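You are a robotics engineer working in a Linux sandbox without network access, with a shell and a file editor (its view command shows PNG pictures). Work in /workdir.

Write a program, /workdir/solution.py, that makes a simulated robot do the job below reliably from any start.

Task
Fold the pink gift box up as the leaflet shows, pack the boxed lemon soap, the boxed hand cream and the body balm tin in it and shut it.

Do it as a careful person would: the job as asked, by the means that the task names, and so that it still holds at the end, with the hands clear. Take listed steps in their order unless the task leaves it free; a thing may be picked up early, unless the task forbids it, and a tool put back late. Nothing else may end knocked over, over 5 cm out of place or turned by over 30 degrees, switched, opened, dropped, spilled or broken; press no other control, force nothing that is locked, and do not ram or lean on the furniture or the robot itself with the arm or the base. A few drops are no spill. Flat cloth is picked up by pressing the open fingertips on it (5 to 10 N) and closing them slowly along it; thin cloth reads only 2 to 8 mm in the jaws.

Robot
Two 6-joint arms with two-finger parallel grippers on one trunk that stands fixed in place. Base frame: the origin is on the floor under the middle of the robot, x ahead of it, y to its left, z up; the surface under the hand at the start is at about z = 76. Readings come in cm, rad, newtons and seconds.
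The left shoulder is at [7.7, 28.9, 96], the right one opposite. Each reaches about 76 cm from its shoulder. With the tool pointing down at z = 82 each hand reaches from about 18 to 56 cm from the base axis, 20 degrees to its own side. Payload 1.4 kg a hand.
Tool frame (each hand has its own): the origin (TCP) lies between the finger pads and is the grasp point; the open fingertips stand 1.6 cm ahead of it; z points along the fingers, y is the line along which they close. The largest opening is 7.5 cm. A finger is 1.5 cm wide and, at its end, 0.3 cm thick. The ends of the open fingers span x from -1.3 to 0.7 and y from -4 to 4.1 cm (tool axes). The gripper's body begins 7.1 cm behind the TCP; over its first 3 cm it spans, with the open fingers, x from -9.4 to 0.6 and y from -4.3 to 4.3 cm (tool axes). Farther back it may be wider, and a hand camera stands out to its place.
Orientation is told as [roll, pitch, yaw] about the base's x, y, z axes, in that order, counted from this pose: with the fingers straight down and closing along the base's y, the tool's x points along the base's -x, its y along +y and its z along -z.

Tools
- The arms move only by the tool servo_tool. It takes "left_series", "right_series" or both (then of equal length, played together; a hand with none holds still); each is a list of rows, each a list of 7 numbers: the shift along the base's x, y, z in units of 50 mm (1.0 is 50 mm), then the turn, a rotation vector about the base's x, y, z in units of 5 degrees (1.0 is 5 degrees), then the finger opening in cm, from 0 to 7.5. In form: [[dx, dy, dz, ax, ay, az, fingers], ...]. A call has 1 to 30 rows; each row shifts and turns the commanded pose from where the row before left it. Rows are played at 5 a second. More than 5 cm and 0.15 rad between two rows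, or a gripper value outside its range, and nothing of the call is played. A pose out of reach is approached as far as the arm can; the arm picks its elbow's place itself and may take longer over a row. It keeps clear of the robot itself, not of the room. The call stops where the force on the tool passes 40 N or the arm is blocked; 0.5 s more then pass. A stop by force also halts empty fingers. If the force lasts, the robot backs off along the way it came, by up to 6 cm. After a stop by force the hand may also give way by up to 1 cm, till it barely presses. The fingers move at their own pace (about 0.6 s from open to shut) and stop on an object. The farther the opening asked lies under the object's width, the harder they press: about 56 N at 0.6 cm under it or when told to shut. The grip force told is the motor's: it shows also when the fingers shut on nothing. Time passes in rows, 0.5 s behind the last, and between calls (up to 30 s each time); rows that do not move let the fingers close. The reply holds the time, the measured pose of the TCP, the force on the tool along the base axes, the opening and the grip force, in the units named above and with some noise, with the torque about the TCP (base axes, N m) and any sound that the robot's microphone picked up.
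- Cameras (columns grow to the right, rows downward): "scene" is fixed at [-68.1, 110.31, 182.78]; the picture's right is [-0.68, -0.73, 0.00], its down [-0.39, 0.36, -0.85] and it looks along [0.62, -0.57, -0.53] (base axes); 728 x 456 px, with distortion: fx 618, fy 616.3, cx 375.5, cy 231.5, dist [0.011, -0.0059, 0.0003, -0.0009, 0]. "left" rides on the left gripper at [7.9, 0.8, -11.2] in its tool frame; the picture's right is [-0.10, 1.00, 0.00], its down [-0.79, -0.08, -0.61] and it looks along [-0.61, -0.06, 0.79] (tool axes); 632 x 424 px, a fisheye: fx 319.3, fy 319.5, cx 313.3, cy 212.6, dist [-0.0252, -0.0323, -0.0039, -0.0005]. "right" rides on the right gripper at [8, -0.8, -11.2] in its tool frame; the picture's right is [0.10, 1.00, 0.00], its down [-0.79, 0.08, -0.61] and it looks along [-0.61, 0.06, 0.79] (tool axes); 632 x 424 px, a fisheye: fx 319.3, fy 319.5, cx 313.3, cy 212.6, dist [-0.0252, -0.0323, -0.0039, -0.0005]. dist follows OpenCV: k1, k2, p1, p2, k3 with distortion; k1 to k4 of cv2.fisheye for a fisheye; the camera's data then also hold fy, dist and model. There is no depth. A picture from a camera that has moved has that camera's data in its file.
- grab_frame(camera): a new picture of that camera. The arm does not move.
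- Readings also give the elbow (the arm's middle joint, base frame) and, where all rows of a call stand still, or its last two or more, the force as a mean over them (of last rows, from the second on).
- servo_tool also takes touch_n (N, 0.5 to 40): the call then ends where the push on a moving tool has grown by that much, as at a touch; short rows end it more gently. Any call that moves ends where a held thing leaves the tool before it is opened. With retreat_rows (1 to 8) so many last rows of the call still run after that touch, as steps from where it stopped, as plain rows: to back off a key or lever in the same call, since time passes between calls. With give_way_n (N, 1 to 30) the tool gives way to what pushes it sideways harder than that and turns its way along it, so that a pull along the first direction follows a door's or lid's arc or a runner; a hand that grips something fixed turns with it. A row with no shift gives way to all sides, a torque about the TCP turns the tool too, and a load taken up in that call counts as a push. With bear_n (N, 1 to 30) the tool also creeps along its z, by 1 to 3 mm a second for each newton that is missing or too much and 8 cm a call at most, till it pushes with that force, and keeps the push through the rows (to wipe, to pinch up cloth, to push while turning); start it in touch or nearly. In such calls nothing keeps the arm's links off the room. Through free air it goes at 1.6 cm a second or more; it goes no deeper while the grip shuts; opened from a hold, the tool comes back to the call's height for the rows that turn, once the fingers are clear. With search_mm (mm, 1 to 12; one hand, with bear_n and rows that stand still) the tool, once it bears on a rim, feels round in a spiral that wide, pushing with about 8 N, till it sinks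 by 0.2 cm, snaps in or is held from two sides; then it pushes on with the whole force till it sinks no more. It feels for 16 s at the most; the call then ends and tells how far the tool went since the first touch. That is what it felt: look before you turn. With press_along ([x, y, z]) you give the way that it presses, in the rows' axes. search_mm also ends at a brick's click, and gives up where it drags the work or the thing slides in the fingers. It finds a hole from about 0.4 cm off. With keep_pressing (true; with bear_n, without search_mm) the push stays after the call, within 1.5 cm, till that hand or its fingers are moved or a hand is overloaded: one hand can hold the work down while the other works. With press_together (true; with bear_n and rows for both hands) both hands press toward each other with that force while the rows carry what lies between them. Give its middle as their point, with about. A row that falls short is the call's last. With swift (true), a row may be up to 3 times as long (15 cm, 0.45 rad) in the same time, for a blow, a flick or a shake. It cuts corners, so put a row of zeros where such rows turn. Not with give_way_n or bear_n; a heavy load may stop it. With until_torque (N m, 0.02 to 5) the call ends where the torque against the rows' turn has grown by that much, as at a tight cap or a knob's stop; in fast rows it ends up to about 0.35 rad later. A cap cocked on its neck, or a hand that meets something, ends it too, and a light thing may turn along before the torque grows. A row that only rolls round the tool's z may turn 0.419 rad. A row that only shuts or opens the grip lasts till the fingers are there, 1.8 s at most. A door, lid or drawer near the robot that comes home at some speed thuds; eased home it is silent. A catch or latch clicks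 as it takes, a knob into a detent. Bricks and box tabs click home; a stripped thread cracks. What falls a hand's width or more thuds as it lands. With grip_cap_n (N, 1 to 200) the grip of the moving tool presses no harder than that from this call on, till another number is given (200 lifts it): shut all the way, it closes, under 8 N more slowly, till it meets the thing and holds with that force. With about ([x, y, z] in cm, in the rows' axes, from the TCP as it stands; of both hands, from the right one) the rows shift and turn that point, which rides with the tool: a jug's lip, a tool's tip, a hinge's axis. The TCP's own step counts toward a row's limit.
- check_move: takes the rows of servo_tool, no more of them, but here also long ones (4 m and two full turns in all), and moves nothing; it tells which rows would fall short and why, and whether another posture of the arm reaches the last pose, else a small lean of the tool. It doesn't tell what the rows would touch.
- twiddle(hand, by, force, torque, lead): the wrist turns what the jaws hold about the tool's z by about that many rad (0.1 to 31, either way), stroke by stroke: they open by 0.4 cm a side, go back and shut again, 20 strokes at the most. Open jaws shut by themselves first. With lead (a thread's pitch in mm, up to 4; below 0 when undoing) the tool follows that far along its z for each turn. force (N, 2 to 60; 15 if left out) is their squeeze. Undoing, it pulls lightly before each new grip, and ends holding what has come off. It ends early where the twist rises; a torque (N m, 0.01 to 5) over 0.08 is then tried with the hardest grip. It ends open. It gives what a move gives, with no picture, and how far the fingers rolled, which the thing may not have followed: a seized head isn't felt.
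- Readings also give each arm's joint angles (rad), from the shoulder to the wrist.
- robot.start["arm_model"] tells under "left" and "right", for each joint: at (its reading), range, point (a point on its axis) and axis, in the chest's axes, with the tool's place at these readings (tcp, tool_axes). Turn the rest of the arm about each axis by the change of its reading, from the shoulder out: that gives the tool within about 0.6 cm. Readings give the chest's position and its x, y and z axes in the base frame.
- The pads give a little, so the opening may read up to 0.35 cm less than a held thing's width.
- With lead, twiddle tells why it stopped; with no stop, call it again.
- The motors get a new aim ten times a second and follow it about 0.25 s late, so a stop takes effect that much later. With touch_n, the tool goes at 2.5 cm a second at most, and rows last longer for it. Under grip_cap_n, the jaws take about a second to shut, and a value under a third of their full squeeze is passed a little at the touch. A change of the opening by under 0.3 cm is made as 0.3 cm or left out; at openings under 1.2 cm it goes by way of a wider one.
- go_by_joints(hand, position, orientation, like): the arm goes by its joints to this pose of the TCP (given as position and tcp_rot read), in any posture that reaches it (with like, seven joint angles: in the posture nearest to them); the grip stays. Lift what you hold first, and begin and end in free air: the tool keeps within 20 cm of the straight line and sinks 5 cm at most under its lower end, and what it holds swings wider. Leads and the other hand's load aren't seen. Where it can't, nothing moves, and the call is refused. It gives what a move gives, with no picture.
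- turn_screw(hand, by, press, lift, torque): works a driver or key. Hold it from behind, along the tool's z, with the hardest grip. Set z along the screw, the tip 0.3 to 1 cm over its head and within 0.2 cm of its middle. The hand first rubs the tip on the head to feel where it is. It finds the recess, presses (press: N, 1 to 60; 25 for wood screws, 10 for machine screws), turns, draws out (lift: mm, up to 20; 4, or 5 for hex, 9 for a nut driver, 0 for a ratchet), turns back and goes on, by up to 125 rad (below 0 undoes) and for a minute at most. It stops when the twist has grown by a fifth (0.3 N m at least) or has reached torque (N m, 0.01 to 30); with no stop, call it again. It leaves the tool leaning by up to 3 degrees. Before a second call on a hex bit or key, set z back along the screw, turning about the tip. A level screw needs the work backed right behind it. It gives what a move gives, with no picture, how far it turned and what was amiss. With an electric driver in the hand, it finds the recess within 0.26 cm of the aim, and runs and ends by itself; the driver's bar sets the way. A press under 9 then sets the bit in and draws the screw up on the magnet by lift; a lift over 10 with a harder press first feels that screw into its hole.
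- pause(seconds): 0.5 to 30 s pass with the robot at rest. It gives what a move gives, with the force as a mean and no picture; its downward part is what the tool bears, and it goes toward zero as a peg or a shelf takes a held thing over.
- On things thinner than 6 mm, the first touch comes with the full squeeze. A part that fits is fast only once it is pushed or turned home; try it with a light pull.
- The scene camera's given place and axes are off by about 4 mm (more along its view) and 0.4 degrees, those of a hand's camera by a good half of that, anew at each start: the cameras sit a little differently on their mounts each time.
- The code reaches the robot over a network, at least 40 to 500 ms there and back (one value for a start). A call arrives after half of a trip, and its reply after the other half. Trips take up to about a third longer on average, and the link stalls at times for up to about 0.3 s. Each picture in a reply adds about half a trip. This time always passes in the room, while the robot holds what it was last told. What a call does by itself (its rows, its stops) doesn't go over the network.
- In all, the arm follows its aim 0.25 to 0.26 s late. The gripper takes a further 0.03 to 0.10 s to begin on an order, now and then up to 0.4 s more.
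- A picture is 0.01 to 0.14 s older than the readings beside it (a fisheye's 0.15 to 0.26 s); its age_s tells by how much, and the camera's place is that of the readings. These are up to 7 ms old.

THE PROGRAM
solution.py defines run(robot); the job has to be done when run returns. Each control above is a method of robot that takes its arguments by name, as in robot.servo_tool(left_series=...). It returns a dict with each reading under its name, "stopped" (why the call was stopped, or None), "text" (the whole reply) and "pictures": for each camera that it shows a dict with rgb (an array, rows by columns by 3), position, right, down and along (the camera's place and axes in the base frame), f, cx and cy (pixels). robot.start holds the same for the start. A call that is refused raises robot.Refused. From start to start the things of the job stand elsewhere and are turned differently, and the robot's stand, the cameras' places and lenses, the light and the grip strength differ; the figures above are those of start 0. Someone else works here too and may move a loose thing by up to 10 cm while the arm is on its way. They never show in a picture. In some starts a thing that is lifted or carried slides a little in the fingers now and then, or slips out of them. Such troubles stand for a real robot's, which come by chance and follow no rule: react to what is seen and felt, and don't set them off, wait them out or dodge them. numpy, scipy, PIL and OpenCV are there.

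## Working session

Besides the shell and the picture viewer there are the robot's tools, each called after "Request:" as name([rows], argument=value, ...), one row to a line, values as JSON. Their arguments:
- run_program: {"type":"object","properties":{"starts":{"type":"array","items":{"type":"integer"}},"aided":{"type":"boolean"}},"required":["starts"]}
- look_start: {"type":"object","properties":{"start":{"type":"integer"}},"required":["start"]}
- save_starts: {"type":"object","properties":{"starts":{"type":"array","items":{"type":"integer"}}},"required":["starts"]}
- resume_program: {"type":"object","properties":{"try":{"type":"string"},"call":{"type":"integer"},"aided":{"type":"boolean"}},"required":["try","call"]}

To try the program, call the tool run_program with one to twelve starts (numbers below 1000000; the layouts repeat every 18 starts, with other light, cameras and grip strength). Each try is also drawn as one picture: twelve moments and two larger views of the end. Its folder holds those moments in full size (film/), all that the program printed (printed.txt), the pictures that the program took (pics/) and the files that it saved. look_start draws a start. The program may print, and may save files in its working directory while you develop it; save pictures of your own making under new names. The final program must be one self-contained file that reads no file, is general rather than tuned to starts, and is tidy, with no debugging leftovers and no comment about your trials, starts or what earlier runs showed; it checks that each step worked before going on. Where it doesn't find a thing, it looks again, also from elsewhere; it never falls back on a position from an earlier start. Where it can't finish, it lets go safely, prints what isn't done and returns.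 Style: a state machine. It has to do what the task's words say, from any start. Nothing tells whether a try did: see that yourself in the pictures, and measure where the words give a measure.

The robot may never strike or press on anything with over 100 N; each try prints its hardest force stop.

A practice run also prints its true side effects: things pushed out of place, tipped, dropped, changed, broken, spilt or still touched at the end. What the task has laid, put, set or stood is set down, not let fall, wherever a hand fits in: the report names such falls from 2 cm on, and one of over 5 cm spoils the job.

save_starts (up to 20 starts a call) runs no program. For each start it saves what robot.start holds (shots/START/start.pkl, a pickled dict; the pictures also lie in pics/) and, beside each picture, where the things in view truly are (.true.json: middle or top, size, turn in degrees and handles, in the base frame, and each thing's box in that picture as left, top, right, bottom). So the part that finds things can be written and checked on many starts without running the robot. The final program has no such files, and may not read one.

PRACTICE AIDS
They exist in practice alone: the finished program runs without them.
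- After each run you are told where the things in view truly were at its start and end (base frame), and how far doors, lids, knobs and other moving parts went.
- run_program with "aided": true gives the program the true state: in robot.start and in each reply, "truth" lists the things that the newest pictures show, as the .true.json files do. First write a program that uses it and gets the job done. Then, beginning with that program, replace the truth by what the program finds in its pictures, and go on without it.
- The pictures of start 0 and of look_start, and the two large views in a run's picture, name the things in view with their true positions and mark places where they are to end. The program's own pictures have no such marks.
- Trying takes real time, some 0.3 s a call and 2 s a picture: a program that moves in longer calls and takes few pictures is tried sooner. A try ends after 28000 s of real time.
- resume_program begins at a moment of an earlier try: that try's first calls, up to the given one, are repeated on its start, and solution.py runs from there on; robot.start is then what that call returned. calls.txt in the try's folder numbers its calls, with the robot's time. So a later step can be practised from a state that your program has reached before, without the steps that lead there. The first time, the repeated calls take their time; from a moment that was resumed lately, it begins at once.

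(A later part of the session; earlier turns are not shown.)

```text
truly, parts that move: pink gift box right back ear turns from 90 (shut) to 0 (open) degrees: 0 at the start, -11.5 to 150.3 on the way, 89.4 at the end; pink gift box right front ear turns from 90 (shut) to 0 (open) degrees: -0 at the start, -11.5 to 150.2 on the way, 89.6 at the end; pink gift box back wall turns from 90 (shut) to 0 (open) degrees: -0 at the start, -2.3 to 90.5 on the way, 87.6 at the end; pink gift box right lid wing turns from 90 (shut) to 0 (open) degrees: 0 at the start, 0 to 153.7 on the way, 89 at the end; pink gift box right side turns from 90 (shut) to 0 (open) degrees: 0 at the start, 0 to 140.1 on the way, 89.6 at the end; pink gift box front wall turns from 90 (shut) to 0 (open) degrees: -0 at the start, -0.1 to 91.5 on the way, 89.5 at the end; pink gift box lid turns from 90 (shut) to 0 (open) degrees: -0 at the start, -1 to 94.3 on the way, 94.2 at the end; pink gift box wall top turns from 90 (shut) to 0 (open) degrees: -0 at the start, -0 to 87.1 on the way, 85.2 at the end

start 1089: the program ran to its end; ended at 1120 s after 594 calls; force stops 0; side effects: none; picture: runs/098_start1089/film.png
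truly, at the start (base frame, cm): pink gift box middle [26.3, 5.5, 76.1], turned -175.0 degrees; boxed lemon soap middle [49.7, -7.5, 78.3], turned 83.0 degrees; pink gift box inside top [26.3, 5.3, 76.3], turned -175.0 degrees; boxed hand cream middle [52.0, 6.3, 78.3], turned 83.0 degrees; body balm tin middle [54.0, 18.7, 78.2], turned 81.0 degrees; pink gift box front wall middle [25.3, 16.7, 76.1], turned to -0.0 degrees (shut 90.0, open 0.0); pink gift box wall top middle [25.1, 19.6, 76.1], turned to -0.0 degrees (shut 90.0, open 0.0); pink gift box inner wall middle [24.9, 22.4, 76.1], turned to -0.0 degrees (shut 90.0, open 0.0); pink gift box back wall middle [27.2, -5.7, 76.1], turned to -0.0 degrees (shut 90.0, open 0.0); pink gift box left front ear middle [37.0, 17.7, 76.1], turned to -0.0 degrees (shut 90.0, open 0.0); pink gift box lid middle [28.1, -16.4, 76.1], turned to 0.0 degrees (shut 90.0, open 0.0); pink gift box left side middle [38.0, 6.5, 76.1], turned to 0.0 degrees (shut 90.0, open 0.0); pink gift box left back ear middle [38.9, -4.7, 76.1], turned to 0.0 degrees (shut 90.0, open 0.0); pink gift box right back ear middle [15.6, -6.6, 76.1], turned to 0.0 degrees (shut 90.0, open 0.0); pink gift box right front ear middle [13.7, 15.7, 76.1], turned to -0.0 degrees (shut 90.0, open 0.0); pink gift box left lid wing middle [38.8, -15.8, 76.1], turned to 0.0 degrees (shut 90.0, open 0.0)
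truly, at the end (base frame, cm): pink gift box middle [33.1, -2.3, 76.1], turned 179.0 degrees; pink gift box wall top middle [33.2, 6.1, 81.3], turned to 81.6 degrees (shut 90.0, open 0.0); pink gift box right front ear middle [27.0, 6.2, 78.7], turned to 89.6 degrees (shut 90.0, open 0.0); pink gift box front wall middle [33.2, 6.4, 78.7], turned to 89.5 degrees (shut 90.0, open 0.0); pink gift box inner wall middle [33.2, 5.7, 78.8], turned to 97.5 degrees (shut 90.0, open 0.0); pink gift box lid flap middle [33.2, 5.3, 78.9], turned to 88.7 degrees (shut 90.0, open 0.0); pink gift box right lid wing middle [24.4, -2.4, 79.2], turned to 88.8 degrees (shut 90.0, open 0.0); pink gift box right side middle [24.0, -2.1, 78.7], turned to 90.5 degrees (shut 90.0, open 0.0); pink gift box lid middle [33.1, -2.8, 81.1], turned to 91.4 degrees (shut 90.0, open 0.0); pink gift box back wall middle [33.0, -10.9, 78.7], turned to 89.3 degrees (shut 90.0, open 0.0); gift box leaflet middle [38.8, 48.6, 89.3], turned -81.0 degrees; pink gift box left side middle [42.3, -2.4, 78.7], turned to 89.3 degrees (shut 90.0, open 0.0); gift board middle [51.7, 4.9, 76.5], turned 81.0 degrees; rubber mallet middle [58.0, -48.5, 78.9], turned 2.0 degrees; eye pencil middle [61.9, -6.8, 83.5], turned -89.0 degrees
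truly, parts that move: pink gift box front wall turns from 90 (shut) to 0 (open) degrees: -0 at the start, -0.1 to 90.5 on the way, 89.5 at the end; pink gift box wall top turns from 90 (shut) to 0 (open) degrees: -0 at the start, -0.5 to 85 on the way, 81.6 at the end; pink gift box inner wall turns from 90 (shut) to 0 (open) degrees: -0 at the start, -0 to 128.6 on the way, 97.5 at the end; pink gift box back wall turns from 90 (shut) to 0 (open) degrees: -0 at the start, -2 to 90.5 on the way, 89.3 at the end; pink gift box left front ear turns from 90 (shut) to 0 (open) degrees: -0 at the start, -24.5 to 149.3 on the way, 89.6 at the end; pink gift box lid turns from 90 (shut) to 0 (open) degrees: 0 at the start, -0.8 to 91.4 on the way, 91.4 at the end; pink gift box left side turns from 90 (shut) to 0 (open) degrees: 0 at the start, 0 to 145.1 on the way, 89.3 at the end; pink gift box left back ear turns from 90 (shut) to 0 (open) degrees: 0 at the start, -24.5 to 150.2 on the way, 89.6 at the end
Setback: stopped in row 3 (left hand): the held thing left the tool; the commanded pose is now the measured one.

start 1090: the program ran to its end; ended at 969 s after 516 calls; force stops 0; side effects: none; picture: runs/098_start1090/film.png
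truly, at the start (base frame, cm): pink gift box middle [37.6, 6.0, 76.1], turned 151.0 degrees; boxed lemon soap middle [62.5, 15.8, 78.3], turned -86.0 degrees; pink gift box inside top [37.5, 5.9, 76.3], turned 151.0 degrees; boxed hand cream middle [62.9, 1.8, 78.3], turned -86.0 degrees; body balm tin middle [63.2, -10.7, 78.2], turned -88.0 degrees; pink gift box lid middle [26.9, -13.1, 76.1], turned to -0.0 degrees (shut 90.0, open 0.0); pink gift box back wall middle [32.1, -3.8, 76.1], turned to -0.0 degrees (shut 90.0, open 0.0); pink gift box right lid wing middle [17.4, -8.2, 76.1], turned to 0.0 degrees (shut 90.0, open 0.0); pink gift box right back ear middle [21.9, 2.0, 76.1], turned to 0.0 degrees (shut 90.0, open 0.0); pink gift box right side middle [27.3, 11.7, 76.1], turned to 0.0 degrees (shut 90.0, open 0.0); pink gift box left lid wing middle [36.0, -18.6, 76.1], turned to 0.0 degrees (shut 90.0, open 0.0); pink gift box right front ear middle [32.8, 21.5, 76.1], turned to -0.0 degrees (shut 90.0, open 0.0); pink gift box lid flap middle [21.9, -22.1, 76.1], turned to 0.0 degrees (shut 90.0, open 0.0); pink gift box left back ear middle [42.3, -9.4, 76.1], turned to 0.0 degrees (shut 90.0, open 0.0); pink gift box front wall middle [43.0, 15.8, 76.1], turned to -0.0 degrees (shut 90.0, open 0.0); pink gift box wall top middle [44.4, 18.3, 76.1], turned to -0.0 degrees (shut 90.0, open 0.0)
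truly, at the end (base frame, cm): pink gift box middle [33.1, -0.6, 76.1], turned 180.0 degrees; pink gift box wall top middle [33.2, 7.7, 81.3], turned to 81.0 degrees (shut 90.0, open 0.0); pink gift box right front ear middle [27.0, 7.7, 78.7], turned to 89.6 degrees (shut 90.0, open 0.0); pink gift box front wall middle [33.2, 8.1, 78.7], turned to 89.5 degrees (shut 90.0, open 0.0); pink gift box inner wall middle [33.2, 7.3, 78.8], turned to 98.1 degrees (shut 90.0, open 0.0); pink gift box right side middle [24.0, -0.6, 78.7], turned to 90.3 degrees (shut 90.0, open 0.0); pink gift box right lid wing middle [24.4, -1.1, 78.9], turned to 89.5 degrees (shut 90.0, open 0.0); pink gift box lid middle [33.1, -1.3, 80.9], turned to 94.7 degrees (shut 90.0, open 0.0); pink gift box left side middle [42.3, -0.6, 78.7], turned to 89.7 degrees (shut 90.0, open 0.0); pink gift box back wall middle [33.1, -9.4, 78.7], turned to 87.7 degrees (shut 90.0, open 0.0); gift box leaflet middle [43.0, 52.1, 89.3], turned -83.0 degrees
truly, parts that move: pink gift box lid turns from 90 (shut) to 0 (open) degrees: -0 at the start, -0.8 to 94.7 on the way, 94.7 at the end; pink gift box back wall turns from 90 (shut) to 0 (open) degrees: -0 at the start, -2 to 90.5 on the way, 87.7 at the end; pink gift box right lid wing turns from 90 (shut) to 0 (open) degrees: 0 at the start, -0.4 to 154.7 on the way, 89.5 at the end; pink gift box right back ear turns from 90 (shut) to 0 (open) degrees: 0 at the start, -20 to 149.6 on the way, 89.5 at the end; pink gift box right side turns from 90 (shut) to 0 (open) degrees: 0 at the start, 0 to 143.5 on the way, 90.3 at the end; pink gift box left lid wing turns from 90 (shut) to 0 (open) degrees: 0 at the start, -0.5 to 155.3 on the way, 89.9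 at the end; pink gift box right front ear turns from 90 (shut) to 0 (open) degrees: -0 at the start, -20 to 149.9 on the way, 89.6 at the end; pink gift box lid flap turns from 90 (shut) to 0 (open) degrees: 0 at the start, -18.3 to 135.5 on the way, 85.1 at the end

start 1091: the program ran to its end; ended at 966 s after 535 calls; force stops 0; side effects: none; picture: runs/098_start1091/film.png
truly, at the start (base frame, cm): pink gift box middle [30.2, -13.5, 76.1], turned -169.0 degrees; boxed lemon soap middle [53.9, 2.3, 78.3], turned -89.0 degrees; pink gift box inside top [30.2, -13.7, 76.3], turned -169.0 degrees; boxed hand cream middle [53.7, -11.7, 78.3], turned -89.0 degrees; body balm tin middle [53.5, -24.2, 78.2], turned -91.0 degrees; pink gift box inner wall middle [27.0, 3.1, 76.1], turned to -0.0 degrees (shut 90.0, open 0.0); pink gift box wall top middle [27.6, 0.3, 76.1], turned to -0.0 degrees (shut 90.0, open 0.0); pink gift box back wall middle [32.3, -24.6, 76.1], turned to -0.0 degrees (shut 90.0, open 0.0); pink gift box front wall middle [28.1, -2.5, 76.1], turned to -0.0 degrees (shut 90.0, open 0.0); pink gift box right back ear middle [20.8, -26.7, 76.1], turned to 0.0 degrees (shut 90.0, open 0.0); pink gift box lid middle [34.3, -35.1, 76.1], turned to 0.0 degrees (shut 90.0, open 0.0); pink gift box left front ear middle [39.6, -0.3, 76.1], turned to -0.0 degrees (shut 90.0, open 0.0); pink gift box right front ear middle [16.6, -4.7, 76.1], turned to -0.0 degrees (shut 90.0, open 0.0); pink gift box right lid wing middle [23.9, -37.4, 76.1], turned to 0.0 degrees (shut 90.0, open 0.0); pink gift box left back ear middle [43.8, -22.3, 76.1], turned to 0.0 degrees (shut 90.0, open 0.0); pink gift box right side middle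 [18.7, -15.7, 76.1], turned to 0.0 degrees (shut 90.0, open 0.0)
truly, at the end (base frame, cm): pink gift box middle [33.2, -6.0, 76.1], turned -176.0 degrees; pink gift box wall top middle [32.7, 2.3, 81.3], turned to 84.5 degrees (shut 90.0, open 0.0); pink gift box right front ear middle [26.5, 1.9, 78.7], turned to 89.6 degrees (shut 90.0, open 0.0); pink gift box front wall middle [32.7, 2.6, 78.7], turned to 89.5 degrees (shut 90.0, open 0.0); pink gift box inner wall middle [32.7, 1.9, 78.8], turned to 94.7 degrees (shut 90.0, open 0.0); pink gift box lid flap middle [32.8, 1.6, 78.6], turned to 87.8 degrees (shut 90.0, open 0.0); gift box leaflet middle [37.8, 42.2, 89.3], turned -75.0 degrees; pink gift box back wall middle [33.8, -14.7, 78.7], turned to 89.4 degrees (shut 90.0, open 0.0); pink gift box right back ear middle [27.4, -14.7, 78.7], turned to 89.6 degrees (shut 90.0, open 0.0); pink gift box right side middle [24.1, -6.6, 78.7], turned to 89.5 degrees (shut 90.0, open 0.0); pink gift box right lid wing middle [24.5, -6.8, 79.0], turned to 88.4 degrees (shut 90.0, open 0.0); pink gift box lid middle [33.3, -6.6, 81.0], turned to 92.3 degrees (shut 90.0, open 0.0); pink gift box left side middle [42.4, -5.5, 78.7], turned to 89.4 degrees (shut 90.0, open 0.0); eye pencil middle [61.9, -16.8, 83.5], turned -89.0 degrees; gift board middle [53.7, -10.2, 76.5], turned -91.0 degrees; lip crayon middle [64.4, -16.7, 82.7], turned -91.0 degrees
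truly, parts that move: pink gift box inner wall turns from 90 (shut) to 0 (open) degrees: -0 at the start, -0 to 127.7 on the way, 94.7 at the end; pink gift box wall top turns from 90 (shut) to 0 (open) degrees: -0 at the start, -0.3 to 87.5 on the way, 84.5 at the end; pink gift box back wall turns from 90 (shut) to 0 (open) degrees: -0 at the start, -1.9 to 90.5 on the way, 89.4 at the end; pink gift box front wall turns from 90 (shut) to 0 (open) degrees: -0 at the start, -0.1 to 90.7 on the way, 89.5 at the end; pink gift box right back ear turns from 90 (shut) to 0 (open) degrees: 0 at the start, -26.6 to 149.7 on the way, 89.6 at the end; pink gift box lid turns from 90 (shut) to 0 (open) degrees: 0 at the start, -0.8 to 92.3 on the way, 92.3 at the end; pink gift box left front ear turns from 90 (shut) to 0 (open) degrees: -0 at the start, -24.8 to 150.1 on the way, 89.6 at the end; pink gift box right front ear turns from 90 (shut) to 0 (open) degrees: -0 at the start, -26.7 to 151.3 on the way, 89.6 at the end
```

```bash
cd /workdir; ls; ls runs | tail -15; ls runs/098_start1081; ls runs/098_start1081/pics | tail -30; cat runs/098_start1081/printed.txt | tail -20; cmp solution.py dev/final_v6.py && echo same
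```

```text
__pycache__
dev
pics
runs
shots
solution.py
src
start0
tab.py
095_start84
096_start73
097_start73
098_start1080
098_start1081
098_start1082
098_start1083
098_start1084
098_start1085
098_start1086
098_start1087
098_start1088
098_start1089
098_start1090
098_start1091
calls.txt
film
film.png
pics
printed.txt
solution.py
497_right.json
497_right.png
505_right.json
505_right.png
512_right.json
512_right.png
514_right.json
514_right.png
525_right.json
525_right.png
532_right.json
532_right.png
535_left.json
535_left.png
543_left.json
543_left.png
552_left.json
552_left.png
554_left.json
554_left.png
564_left.json
564_left.png
567_left.json
567_left.png
571_right.json
571_right.png
599_left.json
599_left.png
600_left.json
600_left.png
same
```

```bash
cd /workdir; cat src/h_job.py
```

```text
# ---------------------------------------------------------------- the job

class State(enum.Enum):
    SURVEY = 'the box and the things around it are found'
    SIDES = 'the sides are up'
    EARS = 'the ears are turned in'
    FRONT_WALL = 'the front wall is rolled over the ears and locked'
    BACK_WALL = 'the back wall is up'
    WINGS = 'the wings of the lid are turned in'
    FLAP = 'the flap of the lid is turned in'
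    PACK = 'the goods are packed'
    LID = 'the lid is shut'
    RECOVER = 'the hands have let go'
    DONE = 'the hands are clear'


class GiveUp(Exception):
    """A step has been tried too often."""


SIDE_STATIONS = {FAR: (32.5, -7, 0), NEAR: (38.5, -8, 0)}
EAR_STATION, FRONT_STATION, LID_STATION = (33.5, -10.4, 0), (32.5, -10.4, 0), (33, -7, 0)
WING_STATION, WING_TILT, FLAP_STATION, SHUT_STATION = (34, -2, -36), 16, (33, -2, -3), (33, -8, 0)
SURVEY_POSES = ((35, 6, 93, 0, 25, 0), (33, 6, 87, -80, 0, -10), (31, 4, 84, 20, -5, -25))
LEAFLET_POSES = (((27, 24, 98), 35, 15), ((24, 16, 100), 45, 30), ((24, 30, 100), 15, 30))
GOODS_POSES = ((40, 8, 92, 30), (42, 22, 92, 25), (34, 14, 100, 20), (28, 8, 95, 0))
STUDY_ANGLES = ((-60, 20, 0), (0, 25, 0), (60, 20, 0), (0, 0, 0), (-60, 40, 0), (60, 40, 0), (0, 45, 0))
# How the creases may stand when a step has been broken off.
HALF_DONE = {
    State.SIDES: [{side_name(su): a} for su in (FAR, NEAR) for a in (5, 25, 50, 85)],
    State.EARS: [{ear_name(su, sv): a} for su in (FAR, NEAR) for sv in (FRONT, BACK) for a in (0, 45, 88)],
    State.FRONT_WALL: [dict(zip(FRONT_PANELS, a)) for a in ((0, 3, 6), (18, 5, 15), (28, 12, 45), (50, 12, 72), (60, 40, 70), (90, 78, 102))],
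    State.BACK_WALL: [{'back wall': a, 'lid': 0} for a in (2, 20, 40)],
    State.WINGS: [{wing_name(su): a} for su in (FAR, NEAR) for a in (0, 45, 90)],
    State.FLAP: [{'flap': a} for a in (0, 30, 55)],
    State.LID: [dict(zip(LID_PANELS, a)) for a in ((40, 0, 55), (50, 25, 60), (52, 54, 70), (85, 70, 70), (90, 90, 90))]}


def pose_distance(a, b):
    return norm((a - b) * (1, 1, 25))


class Job:
    """The state machine. Each state does one piece of work, looks at the result and names the next state."""

    def __init__(self, robot):
        self.bot, self.tries, self.goods = Bot(robot), collections.Counter(), {}
        self.state, self.interrupted, self.packed, self.moves = State.SURVEY, None, set(), 0

    def run(self):
        work = {State.SURVEY: self.survey, State.SIDES: self.raise_sides, State.EARS: self.turn_ears,
                State.FRONT_WALL: self.fold_front, State.BACK_WALL: self.raise_back, State.WINGS: self.turn_wings,
                State.FLAP: self.turn_flap, State.PACK: self.pack, State.LID: self.shut, State.RECOVER: self.recover}
        try:
            while self.state is not State.DONE:
                try:
                    self.state = work[self.state]()
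                except (Setback, self.bot.robot.Refused) as trouble:
                    print(f'Setback: {trouble}.')
                    self.count('recovering', most=25)
                    self.interrupted = self.interrupted if self.state is State.RECOVER else self.state
                    self.state = State.RECOVER
        except GiveUp as reason:
            steps = list(State)[:-2]
            first = steps.index(self.interrupted if self.state is State.RECOVER else self.state)
            print(f'Stopped: {reason}. Not done: ' + '; '.join(step.value for step in steps[first:]) + '.')
        self.let_go()

    @property
    def box(self):
        return self.bot.box

    def count(self, *what, most):
        self.tries[what] += 1
        if self.tries[what] > most:
            raise GiveUp(' '.join(map(str, what)) + f' was tried {most} times')

    # ------------------------------------------------------------ looking around

    def look_from(self, arm, tip, R, opening, guesses=()):
        """A view from a pose in the base frame, or None if the arm has no room there."""
        if not arm.flies_to_look(tip, R, opening):
            return None
        view = self.bot.view(arm.name)
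        view.fit = self.bot.look(view, *guesses)
        return view

    def survey(self):
        bot = self.bot
        self.count('finding the box', most=3)
        pictures = bot.robot.start['pictures'] if self.tries['finding the box',] == 1 else {}
        views = [bot.view(camera, pictures.get(camera)) for camera in (SCENE, *HANDS)]
        bot.belief.reset(POSE, bot.seek(views, vec(35, 0, 0), (16, 24, rad(48))), (3, 3, .1))
        for view in views[1:]:
            bot.look(view)
        self.find_leaflet(views)
        for arm in bot.arms:
            s, y = SIDE[arm.name], np.clip(self.box.place[1] - 4, -8, 2)
            bot.other(arm).park()
            own = [self.look_from(arm, (x, y + s * side, z), hand(s * yaw, lean_u, s * lean_v), OPEN)
                   for x, side, z, yaw, lean_u, lean_v in SURVEY_POSES]
            own = [view for view in own if view]
            if not any(view.fit.sound for view in own):
                raise Setback(f'the {arm.name} camera does not find the box')
            bot.belief.measure(PART[arm.name][SEAT], *fit_seat([view.picture for view in own], arm.seat))
            views += own
        for good in GOODS:
            self.find_good(good, views)
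        self.mark_strip()
        return State.SIDES

    def find_leaflet(self, views):
        for tip, yaw, lean in LEAFLET_POSES:
            view = self.look_from(self.bot.left, tip, rz(rad(yaw)) @ hand(0, lean), SHUT)
            views = views + [view] * bool(view)
            leaflet = find_leaflet(views)
            if leaflet is not None:
                self.bot.things['leaflet'] = leaflet
                return

    def note_good(self, good, pose):
        if pose is not None:
            self.goods[good], self.bot.things[good.name] = pose, good.balls(pose)
        return pose is not None

    def find_good(self, good, views):
        """Find a good in these views or, failing that, in new ones from here and there."""
        bot, around = self.bot, self.goods.get(good, vec(55, -3))
        for view in views:
            view.place(bot.belief.state)
        if self.note_good(good, find_good(good, views, around, 32, TABLE + .8)):
            return True
        for (x, y, z, lean), arm in itertools.product(GOODS_POSES, bot.arms[::-1]):
            bot.other(arm).park()
            view = self.look_from(arm, (x, SIDE[arm.name] * y - 4, z), hand(0, lean), SHUT)
            if view and self.note_good(good, find_good(good, [view], around, 45, TABLE + .8)):
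                return True
        return False

    def mark_strip(self):
        """The goods lie in a row on a wooden strip, with tall things behind it."""
        places = np.array([pose[:3] * (U + V) for pose in self.goods.values()])
        if len(places) > 1:
            along = np.linalg.svd(places - places.mean(0))[2][0]
            axes = np.array([np.cross(along, UP) * np.sign(along[1]), along, UP])
            middle, length = places.mean(0) + TABLE * UP, np.arange(-19, 19.1, 2)
            self.bot.things['strip'] = balls(grid((-3, 0, 3), length, [.5]) @ axes + middle, .6)
            behind = np.vstack([grid([6.5], length, np.arange(1, 9, 2)), grid([9], length, np.arange(9, 17, 2))])
            self.bot.things['behind'] = balls(behind @ axes + middle, .8)

    def look_at_box(self, guesses):
        """Look the box over from several sides until two views agree with what is believed, then look at what is in doubt."""
        bot, agreed = self.bot, 0
        for pose, arm in itertools.product(OVERVIEWS, bot.arms):
            if agreed < 2:
                bot.other(arm).park()
                view = self.look_from(arm, *arm.overview(*pose), SHUT, guesses)
                agreed += bool(view and view.fit.sound)
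        if not agreed:
            views = [bot.view(camera) for camera in (SCENE, *HANDS)]
            bot.belief.reset(POSE, bot.seek(views, vec(35, -5, 0), (18, 26, rad(60))), (3, 3, .1))
            raise Setback('the box is not seen')
        for arm in bot.arms:
            if bot.doubted:
                bot.other(arm).park()
                bot.doubted = None if arm.looks_at(bot.doubted, guesses) else bot.doubted
        bot.doubted = None

    # ------------------------------------------------------------ placing the box

    def clearance(self, pose, tilt=0., nudge=0.):
        """The gap between the box at some pose and the things around it, if the strip with the goods gave way by a nudge."""
        card = Box(np.r_[pose, rad(tilt), self.box.state[4:]]).surface(rims=True)
        things = np.vstack([TRUNK, *(b + vec(nudge * (name not in ('leaflet', 'behind')), 0, 0, 0) for name, b in self.bot.things.items())])
        things = things[norm(things[:, :2] - pose[:2], axis=1) < 38]
        return (cdist(card, things[:, :3]) - things[:, 3]).min()

    def station(self, wanted, routines, leeway=2.5, tilt=0.):
        """A pose near the wanted one with room for some routines, or at least for the first; None if the box may stay."""
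        here, standing = self.box.state[POSE], self.standing_sides()
        wanted, enough = vec(*wanted[:2], rad(wanted[2]) if standing else here[2]), .2 - .3 * self.moves

        def roomy(pose, slack, count=None):
            return self.bot.can(lambda bot: [routine(bot) for routine in routines[:count]], pose, slack)

        if self.moves > 4 or pose_distance(here, wanted) < leeway + self.moves and roomy(here, enough):
            return None
        offsets = grid(np.arange(-6, 6.1), np.arange(-10, 10.1, 2), rad([0, -5, 5, -10, 10]) if standing else [0])
        poses = wanted + sorted(offsets, key=lambda offset: pose_distance(offset, 0))
        for count, slack, nudge in ((None, .9, 0), (None, .4, 0), (1, .9, 0), (1, .4, 0), (1, .4, 1.5), (1, .4, 2.5), (1, 0, 3.2)):
            nudge *= bool(standing)
            if count and roomy(here, min(slack - .1, enough), count):
                return None
            on_the_way = min(slack, self.clearance(here, tilt, nudge) - .3)
            for pose in itertools.islice((pose for pose in poses if self.clearance(pose, tilt, nudge) > slack), 100):
                if roomy(pose, slack, count) and all(self.clearance(p, tilt, nudge) > on_the_way for p in np.linspace(here, pose, 5)[1:-1]):
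                    off = pose_distance(here, pose)
                    return None if off < .7 or off < leeway + self.moves and roomy(here, enough, count) else pose
        if roomy(here, -.5, 1):
            return None
        raise GiveUp('there is no place at which the arms have room')

    def standing_sides(self):
        return [su for su in (NEAR, FAR) if self.box[side_name(su)] > 70]

    def moved_for(self, wanted, routines, leeway=2.5):
        """Move the box if some routines need that, and tell whether it did."""
        pose, bot = self.station(wanted, routines, leeway), self.bot
        self.moves = 0 if pose is None else self.moves + 1
        if pose is None:
            return False
        self.count('moving the box', most=30)
        if bot.left.hold == 'side':
            release_side(bot.left)
        here, standing = self.box.state[POSE], self.standing_sides()
        if standing:
            holds = [(side_arm(bot, su).name, su) for su in standing] + [(side_arm(bot, -su).name, su) for su in standing]
            move, ways = carry_box, [(*hold, here + part * (pose - here)) for part in (1, .5, .25) for hold in holds]
        else:
            travel = np.r_[(pose - here)[:2], 0] / .7
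            travel *= min(1, 12 / norm(travel))
            middle = np.clip(-.3 * travel @ self.box.axes[:, 0], -4, 4)
            hands = HANDS if self.box.world(-5 * V)[1] + .2 * travel[1] > 0 else HANDS[::-1]
            move, ways = drag_blank, list(itertools.product(hands, np.linspace(middle, 7, 4), [travel]))
        possible = (way for slack in (.6, 0, -.8) for way in ways if bot.can(lambda b: move(b, *way), here, slack))
        move(bot, *next(possible, ways[0]))
        return True

    # ------------------------------------------------------------ folding

    def raise_sides(self):
        todo = [su for su in (FAR, NEAR) if self.box[side_name(su)] < 81]
        if not todo:
            return State.EARS
        su = todo[0]
        name = side_name(su)
        bends, lifts = self.tries['loosening the', name], self.tries['lifting the', name]
        loose = bends > lifts and self.box[name] > (7 if bends > lifts + 1 else 11)
        steps = [('loosening the', loosen_far_side if su == FAR else loosen_near_side),
                 ('lifting the', functools.partial(lift_side, su=su)),
                 ('creasing the', functools.partial(crease_side, su=su, extra=3 * self.tries['creasing the', name]))]
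        steps = steps[2 if self.box[name] > 30 else int(loose):]
        if not self.moved_for(SIDE_STATIONS[su], [step for _, step in steps], 4 if len(steps) == 3 else 20):
            self.count(steps[0][0], name, most=6)
            steps[0][1](self.bot)
        return State.SIDES

    def ears_to_turn(self, ends):
        return [(su, sv) for sv in ends for su in (NEAR, FAR)
                if not 83 < self.box[ear_name(su, sv)] < 98 and self.tries['turning the', ear_name(su, sv)] < 3]

    def turn_ear(self, bot, su, sv):
        angle = bot.box[ear_name(su, sv)]
        turn_ear(bot, su, sv, 151 if angle < 60 else 60 if angle > 98 else 160)

    def turn_ears(self):
        todo = self.ears_to_turn((FRONT, BACK))
        if not todo:
            return State.FRONT_WALL
        if not self.moved_for(EAR_STATION, [functools.partial(self.turn_ear, su=su, sv=sv) for su, sv in todo], 3):
            self.count('turning the', ear_name(*todo[0]), most=3)
            self.turn_ear(self.bot, *todo[0])
        return State.EARS

    def fold_front(self):
        wall, bend = self.box['front wall'], inner_bend(self.box)
        if wall > 82 and bend > 160:
            if self.tries['level_wall_top',]:
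                return State.BACK_WALL
            steps = (level_wall_top,)
        elif wall > 15 and bend > 30:
            steps = (roll_front,)
        else:
            steps = (loosen_front, prefold_front, roll_front)[int(on_inner_wall(wall, bend, INNER_WALL, 0)[2] > 1.3):]
        if not self.moved_for(FRONT_STATION, steps, 2.5 if len(steps) == 3 else 20):
            self.count(steps[0].__name__, most=5)
            steps[0](self.bot)
        return State.FRONT_WALL

    def raise_back(self):
        if self.box['back wall'] > 28:
            return State.WINGS
        ears = self.ears_to_turn([BACK])
        if ears:
            self.count('turning the', ear_name(*ears[0]), most=3)
            self.turn_ear(self.bot, *ears[0])
        elif not self.moved_for(LID_STATION, [raise_lid]):
            self.count('raising the back wall', most=4)
            raise_lid(self.bot)
        return State.BACK_WALL

    def turn_wings(self):
        todo = [su for su in (NEAR, FAR) if self.box[wing_name(su)] < 84]
        if not todo:
            return State.FLAP
        pose = self.station(WING_STATION, [lambda bot: (hold_tray(bot, bot.box.state[POSE], WING_TILT), fold_wing(bot, todo[0]))],
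                            6, WING_TILT)
        if pose is not None or self.box['base'] < 5:
            self.bot.right.park()
            hold_tray(self.bot, self.box.state[POSE] if pose is None else pose, WING_TILT)
        self.count('turning the', wing_name(todo[0]), most=4)
        fold_wing(self.bot, todo[0])
        return State.WINGS

    def turn_flap(self):
        if self.box['flap'] > 42:
            self.bot.right.park()
            if self.bot.left.hold:
                release_side(self.bot.left)
            return State.PACK
        pose = self.station(FLAP_STATION, [lambda bot: (hold_tray(bot), fold_flap(bot))], 3)
        if pose is not None or self.box['base'] > 5 or self.bot.left.hold != 'side':
            self.bot.right.park()
            hold_tray(self.bot, self.box.state[POSE] if pose is None else pose)
        self.count('turning the flap', most=4)
        fold_flap(self.bot)
        return State.FLAP

    # ------------------------------------------------------------ packing and shutting

    def pack(self):
        bot, todo = self.bot, [good for good in GOODS if good not in self.packed]
        if not todo:
            return State.LID
        good = todo[0]
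        self.count('packing the', good.name, most=12)
        if not (good.name in bot.things or self.study_good(good) or self.find_good(good, [bot.view(camera) for camera in HANDS])):
            raise Setback(f'the {good.name} is not seen')
        pose = self.goods[good]
        inside = not is_tipped(pose) and on_free_floor(self.box, good, pose)
        settled = inside and (at_own_spot(self.box, good, pose) or len(todo) == 1 or self.tries['packing the', good.name] > 6)
        grasp = None if settled else plan_grasp(bot, good, pose)
        if grasp:
            self.fetch(good, grasp)
        elif inside:
            self.packed.add(good)
        elif distance_from_arms(pose) > 48 and not is_tipped(pose):
            self.see_good(draw_nearer(bot, good, pose), good, pose, 10, TABLE + .7)
        else:
            slide_free(bot, good, pose)
            del bot.things[good.name]
        return State.PACK

    def fetch(self, good, grasp):
        """Hover over a good and, if it is still there, take it to its spot."""
        bot, arm, before = self.bot, grasp.arm, self.goods[good]
        bot.other(arm).park()
        arm.fly(*raised(in_box_axes(self.box, grasp.tip, grasp.R), 5)[:2], opening=min(OPEN, good.size[1] + 3))
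        if not is_tipped(before):
            if not self.see_good(arm, good, before, 14, before[2]) or norm((self.goods[good] - before)[:2]) > 1.5:
                bot.things.pop(good.name, None)
                return
            grasp = plan_grasp(bot, good, self.goods[good], grasp)
        if grasp:
            try:
                pack_good(bot, good, self.goods[good], grasp)
            finally:
                self.goods[good] = self.box.world(arm.where())
            self.see_good(arm, good, self.goods[good], 8, TABLE + .3)

    def see_good(self, arm, good, around, radius, height):
        """Look for a good from where an arm is; if it is not seen there, forget where it was."""
        view = self.bot.view(arm.name)
        self.bot.look(view)
        self.bot.things.pop(good.name, None)
        return self.note_good(good, find_good(good, [view], around, radius, height))

    def study_good(self, good):
        """Look from three sides at where a good was lost, since it may have fallen and may lie anyhow."""
        if good not in self.goods:
            return False
        place, views = vec(*self.goods[good][:2], TABLE + 2), []
        for arm in self.bot.arms[::1 if place[1] > 0 else -1]:
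            for angles in STUDY_ANGLES:
                if len(views) < 3:
                    self.bot.other(arm).park()
                    view = self.look_from(arm, place - hand(*angles) @ vec(4, 0, 12), hand(*angles), SHUT)
                    views += [view] * bool(view)
        for view in views:
            view.place(self.bot.belief.state)
        return self.note_good(good, find_good(good, views, place, 13))

    def shut(self):
        if lid_is_down(self.box):
            self.count('checking the lid', most=6)
            return State.DONE if lid_stays_shut(self.bot) else State.LID
        for good in GOODS:
            self.bot.things.pop(good.name, None)
        if not self.moved_for(SHUT_STATION, [shut_lid], 7):
            self.count('shutting the lid', most=3)
            shut_lid(self.bot)
        return State.LID

    # ------------------------------------------------------------ letting go

    def let_go(self):
        """Set down what the hands hold, open them, and take them away from the box."""
        for arm in self.bot.arms[::-1]:
            for step in (self.put_back, self.set_down, self.open_fingers, self.draw_back, Arm.park):
                try:
                    step(arm)
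                except (Setback, self.bot.robot.Refused) as trouble:
                    print(f'While letting go: {trouble}.')

    def put_back(self, arm):
        """Take a good that is still in the fingers back over the place from which it came."""
        if len(arm.load) and arm.width > 2 and norm((arm.where() - arm.grasp.at)[:2]) > 2:
            arm.rise(CARRY_HEIGHT)
            arm.fly(vec(*arm.grasp.at[:2], CARRY_HEIGHT), arm.grasp.R, floor=CARRY_HEIGHT - 1)

    def set_down(self, arm):
        at, R = arm.pose()
        if arm.hold == 'side' and at[2] > arm.grasp.at[2] + .8:
            self.bot.belief.expect('base', 0, .2)
            arm.move(arm.grasp)
        elif len(arm.load) and arm.width > 2:
            arm.move(Goal(vec(*at[:2], arm.grasp.at[2]), R), speed=1)
        elif arm.give.any():
            arm.move(Goal(at, R))

    def open_fingers(self, arm):
        arm.load = arm.load[:0]
        if arm.width > .1 and arm.where()[2] < 25 or arm.cap < FULL_GRIP:
            arm.grip(min(OPEN, arm.width + 2))

    def draw_back(self, arm):
        """Draw the fingers back along themselves, or else straight up, until they are above the box and clear of it."""
        arm.hold = None
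        for _ in range(4):
            at, R = arm.pose()
            if at[2] > 8 and arm.room(arm.links(), arm.opening, self.bot.obstacles(arm)) > 1.5:
                return
            back, fixtures = at - 3 * R[:, 2] + UP, self.bot.fixtures()
            free = arm.gap(arm.solve(back, R)[0], arm.opening, fixtures) > 1
            arm.move(Goal(back if free else at + 3 * UP, R))

    def recover(self):
        self.let_go()
        if self.interrupted is not State.SURVEY:
            self.bot.belief.loosen(2, 6, 6)
            self.look_at_box(HALF_DONE.get(self.interrupted, ()))
        return self.interrupted


def run(robot):
    Job(robot).run()
```

```bash
cd /workdir; for s in 1081 1082 1083 1084 1085 1086 1087 1088 1089 1090 1091; do echo $s $(ls runs/098_start$s/pics/*.png | tail -9 | xargs -n1 basename | tr '\n' ' '); done; ls runs/098_start1081/film; tail -60 runs/098_start1081/calls.txt | cut -c1-160
```

```text
1081 535_left.png 543_left.png 552_left.png 554_left.png 564_left.png 567_left.png 571_right.png 599_left.png 600_left.png
1082 544_left.png 552_left.png 556_right.png 564_right.png 572_right.png 575_left.png 579_right.png 608_left.png 609_left.png
1083 547_right.png 554_right.png 557_left.png 567_left.png 575_left.png 577_left.png 581_right.png 610_left.png 611_left.png
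1084 521_left.png 529_left.png 532_right.png 541_right.png 549_right.png 552_left.png 557_right.png 587_left.png 588_left.png
1085 523_left.png 533_left.png 541_left.png 543_left.png 553_left.png 556_left.png 561_right.png 588_left.png 589_left.png
1086 498_right.png 505_right.png 509_left.png 519_left.png 527_left.png 530_left.png 534_right.png 563_left.png 564_left.png
1087 520_right.png 528_right.png 531_left.png 541_left.png 549_left.png 551_left.png 554_right.png 582_left.png 583_left.png
1088 513_right.png 521_right.png 525_left.png 535_left.png 543_left.png 546_left.png 550_right.png 580_left.png 581_left.png
1089 580_left.png 588_left.png 592_right.png 601_right.png 609_right.png 612_left.png 616_right.png 646_left.png 647_left.png
1090 500_right.png 507_right.png 510_left.png 520_left.png 528_left.png 531_left.png 535_right.png 565_left.png 566_left.png
1091 522_left.png 532_left.png 539_left.png 541_left.png 551_left.png 554_left.png 558_right.png 587_left.png 588_left.png
00_0s.png
01_50s.png
02_77s.png
03_117s.png
04_172s.png
05_250s.png
06_329s.png
07_452s.png
08_623s.png
09_812s.png
10_902s.png
11_1026s.png
490 938.5 s servo_tool
491 942.3 s servo_tool
492 942.3 s grab_frame
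493 943.4 s servo_tool
494 944.4 s servo_tool
495 945.2 s servo_tool
496 946.4 s servo_tool
497 947.1 s servo_tool
498 948.3 s servo_tool
499 949.4 s servo_tool
500 949.5 s grab_frame
501 952.9 s servo_tool
502 952.9 s grab_frame
503 954.3 s servo_tool
504 955.1 s servo_tool
505 956.9 s servo_tool
506 957.6 s servo_tool
507 959.2 s servo_tool
508 959.9 s servo_tool
509 960.7 s servo_tool
510 962.5 s servo_tool
511 963.6 s servo_tool
512 963.7 s grab_frame
513 970.6 s servo_tool
514 971.4 s servo_tool
515 971.4 s grab_frame
516 973.9 s servo_tool
517 974.7 s servo_tool
518 978.7 s servo_tool
519 978.7 s grab_frame
520 983.0 s servo_tool
521 985.0 s servo_tool
522 986.1 s servo_tool
523 986.9 s servo_tool
524 988.5 s servo_tool
525 989.6 s servo_tool
526 992.2 s servo_tool
527 993.4 s servo_tool
528 994.7 s servo_tool
529 996.3 s servo_tool
530 997.1 s servo_tool
531 998.4 s servo_tool
532 999.6 s servo_tool
533 1000.8 s servo_tool
534 1001.7 s servo_tool
535 1002.5 s servo_tool
536 1003.8 s servo_tool
537 1005.0 s servo_tool
538 1006.5 s servo_tool
539 1007.5 s servo_tool
540 1008.3 s servo_tool
541 1012.8 s pause
542 1014.4 s servo_tool
543 1016.5 s servo_tool
544 1019.7 s servo_tool
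545 1020.5 s servo_tool
546 1020.5 s grab_frame
547 1020.6 s grab_frame
548 1022.9 s servo_tool
549 1025.7 s servo_tool
```

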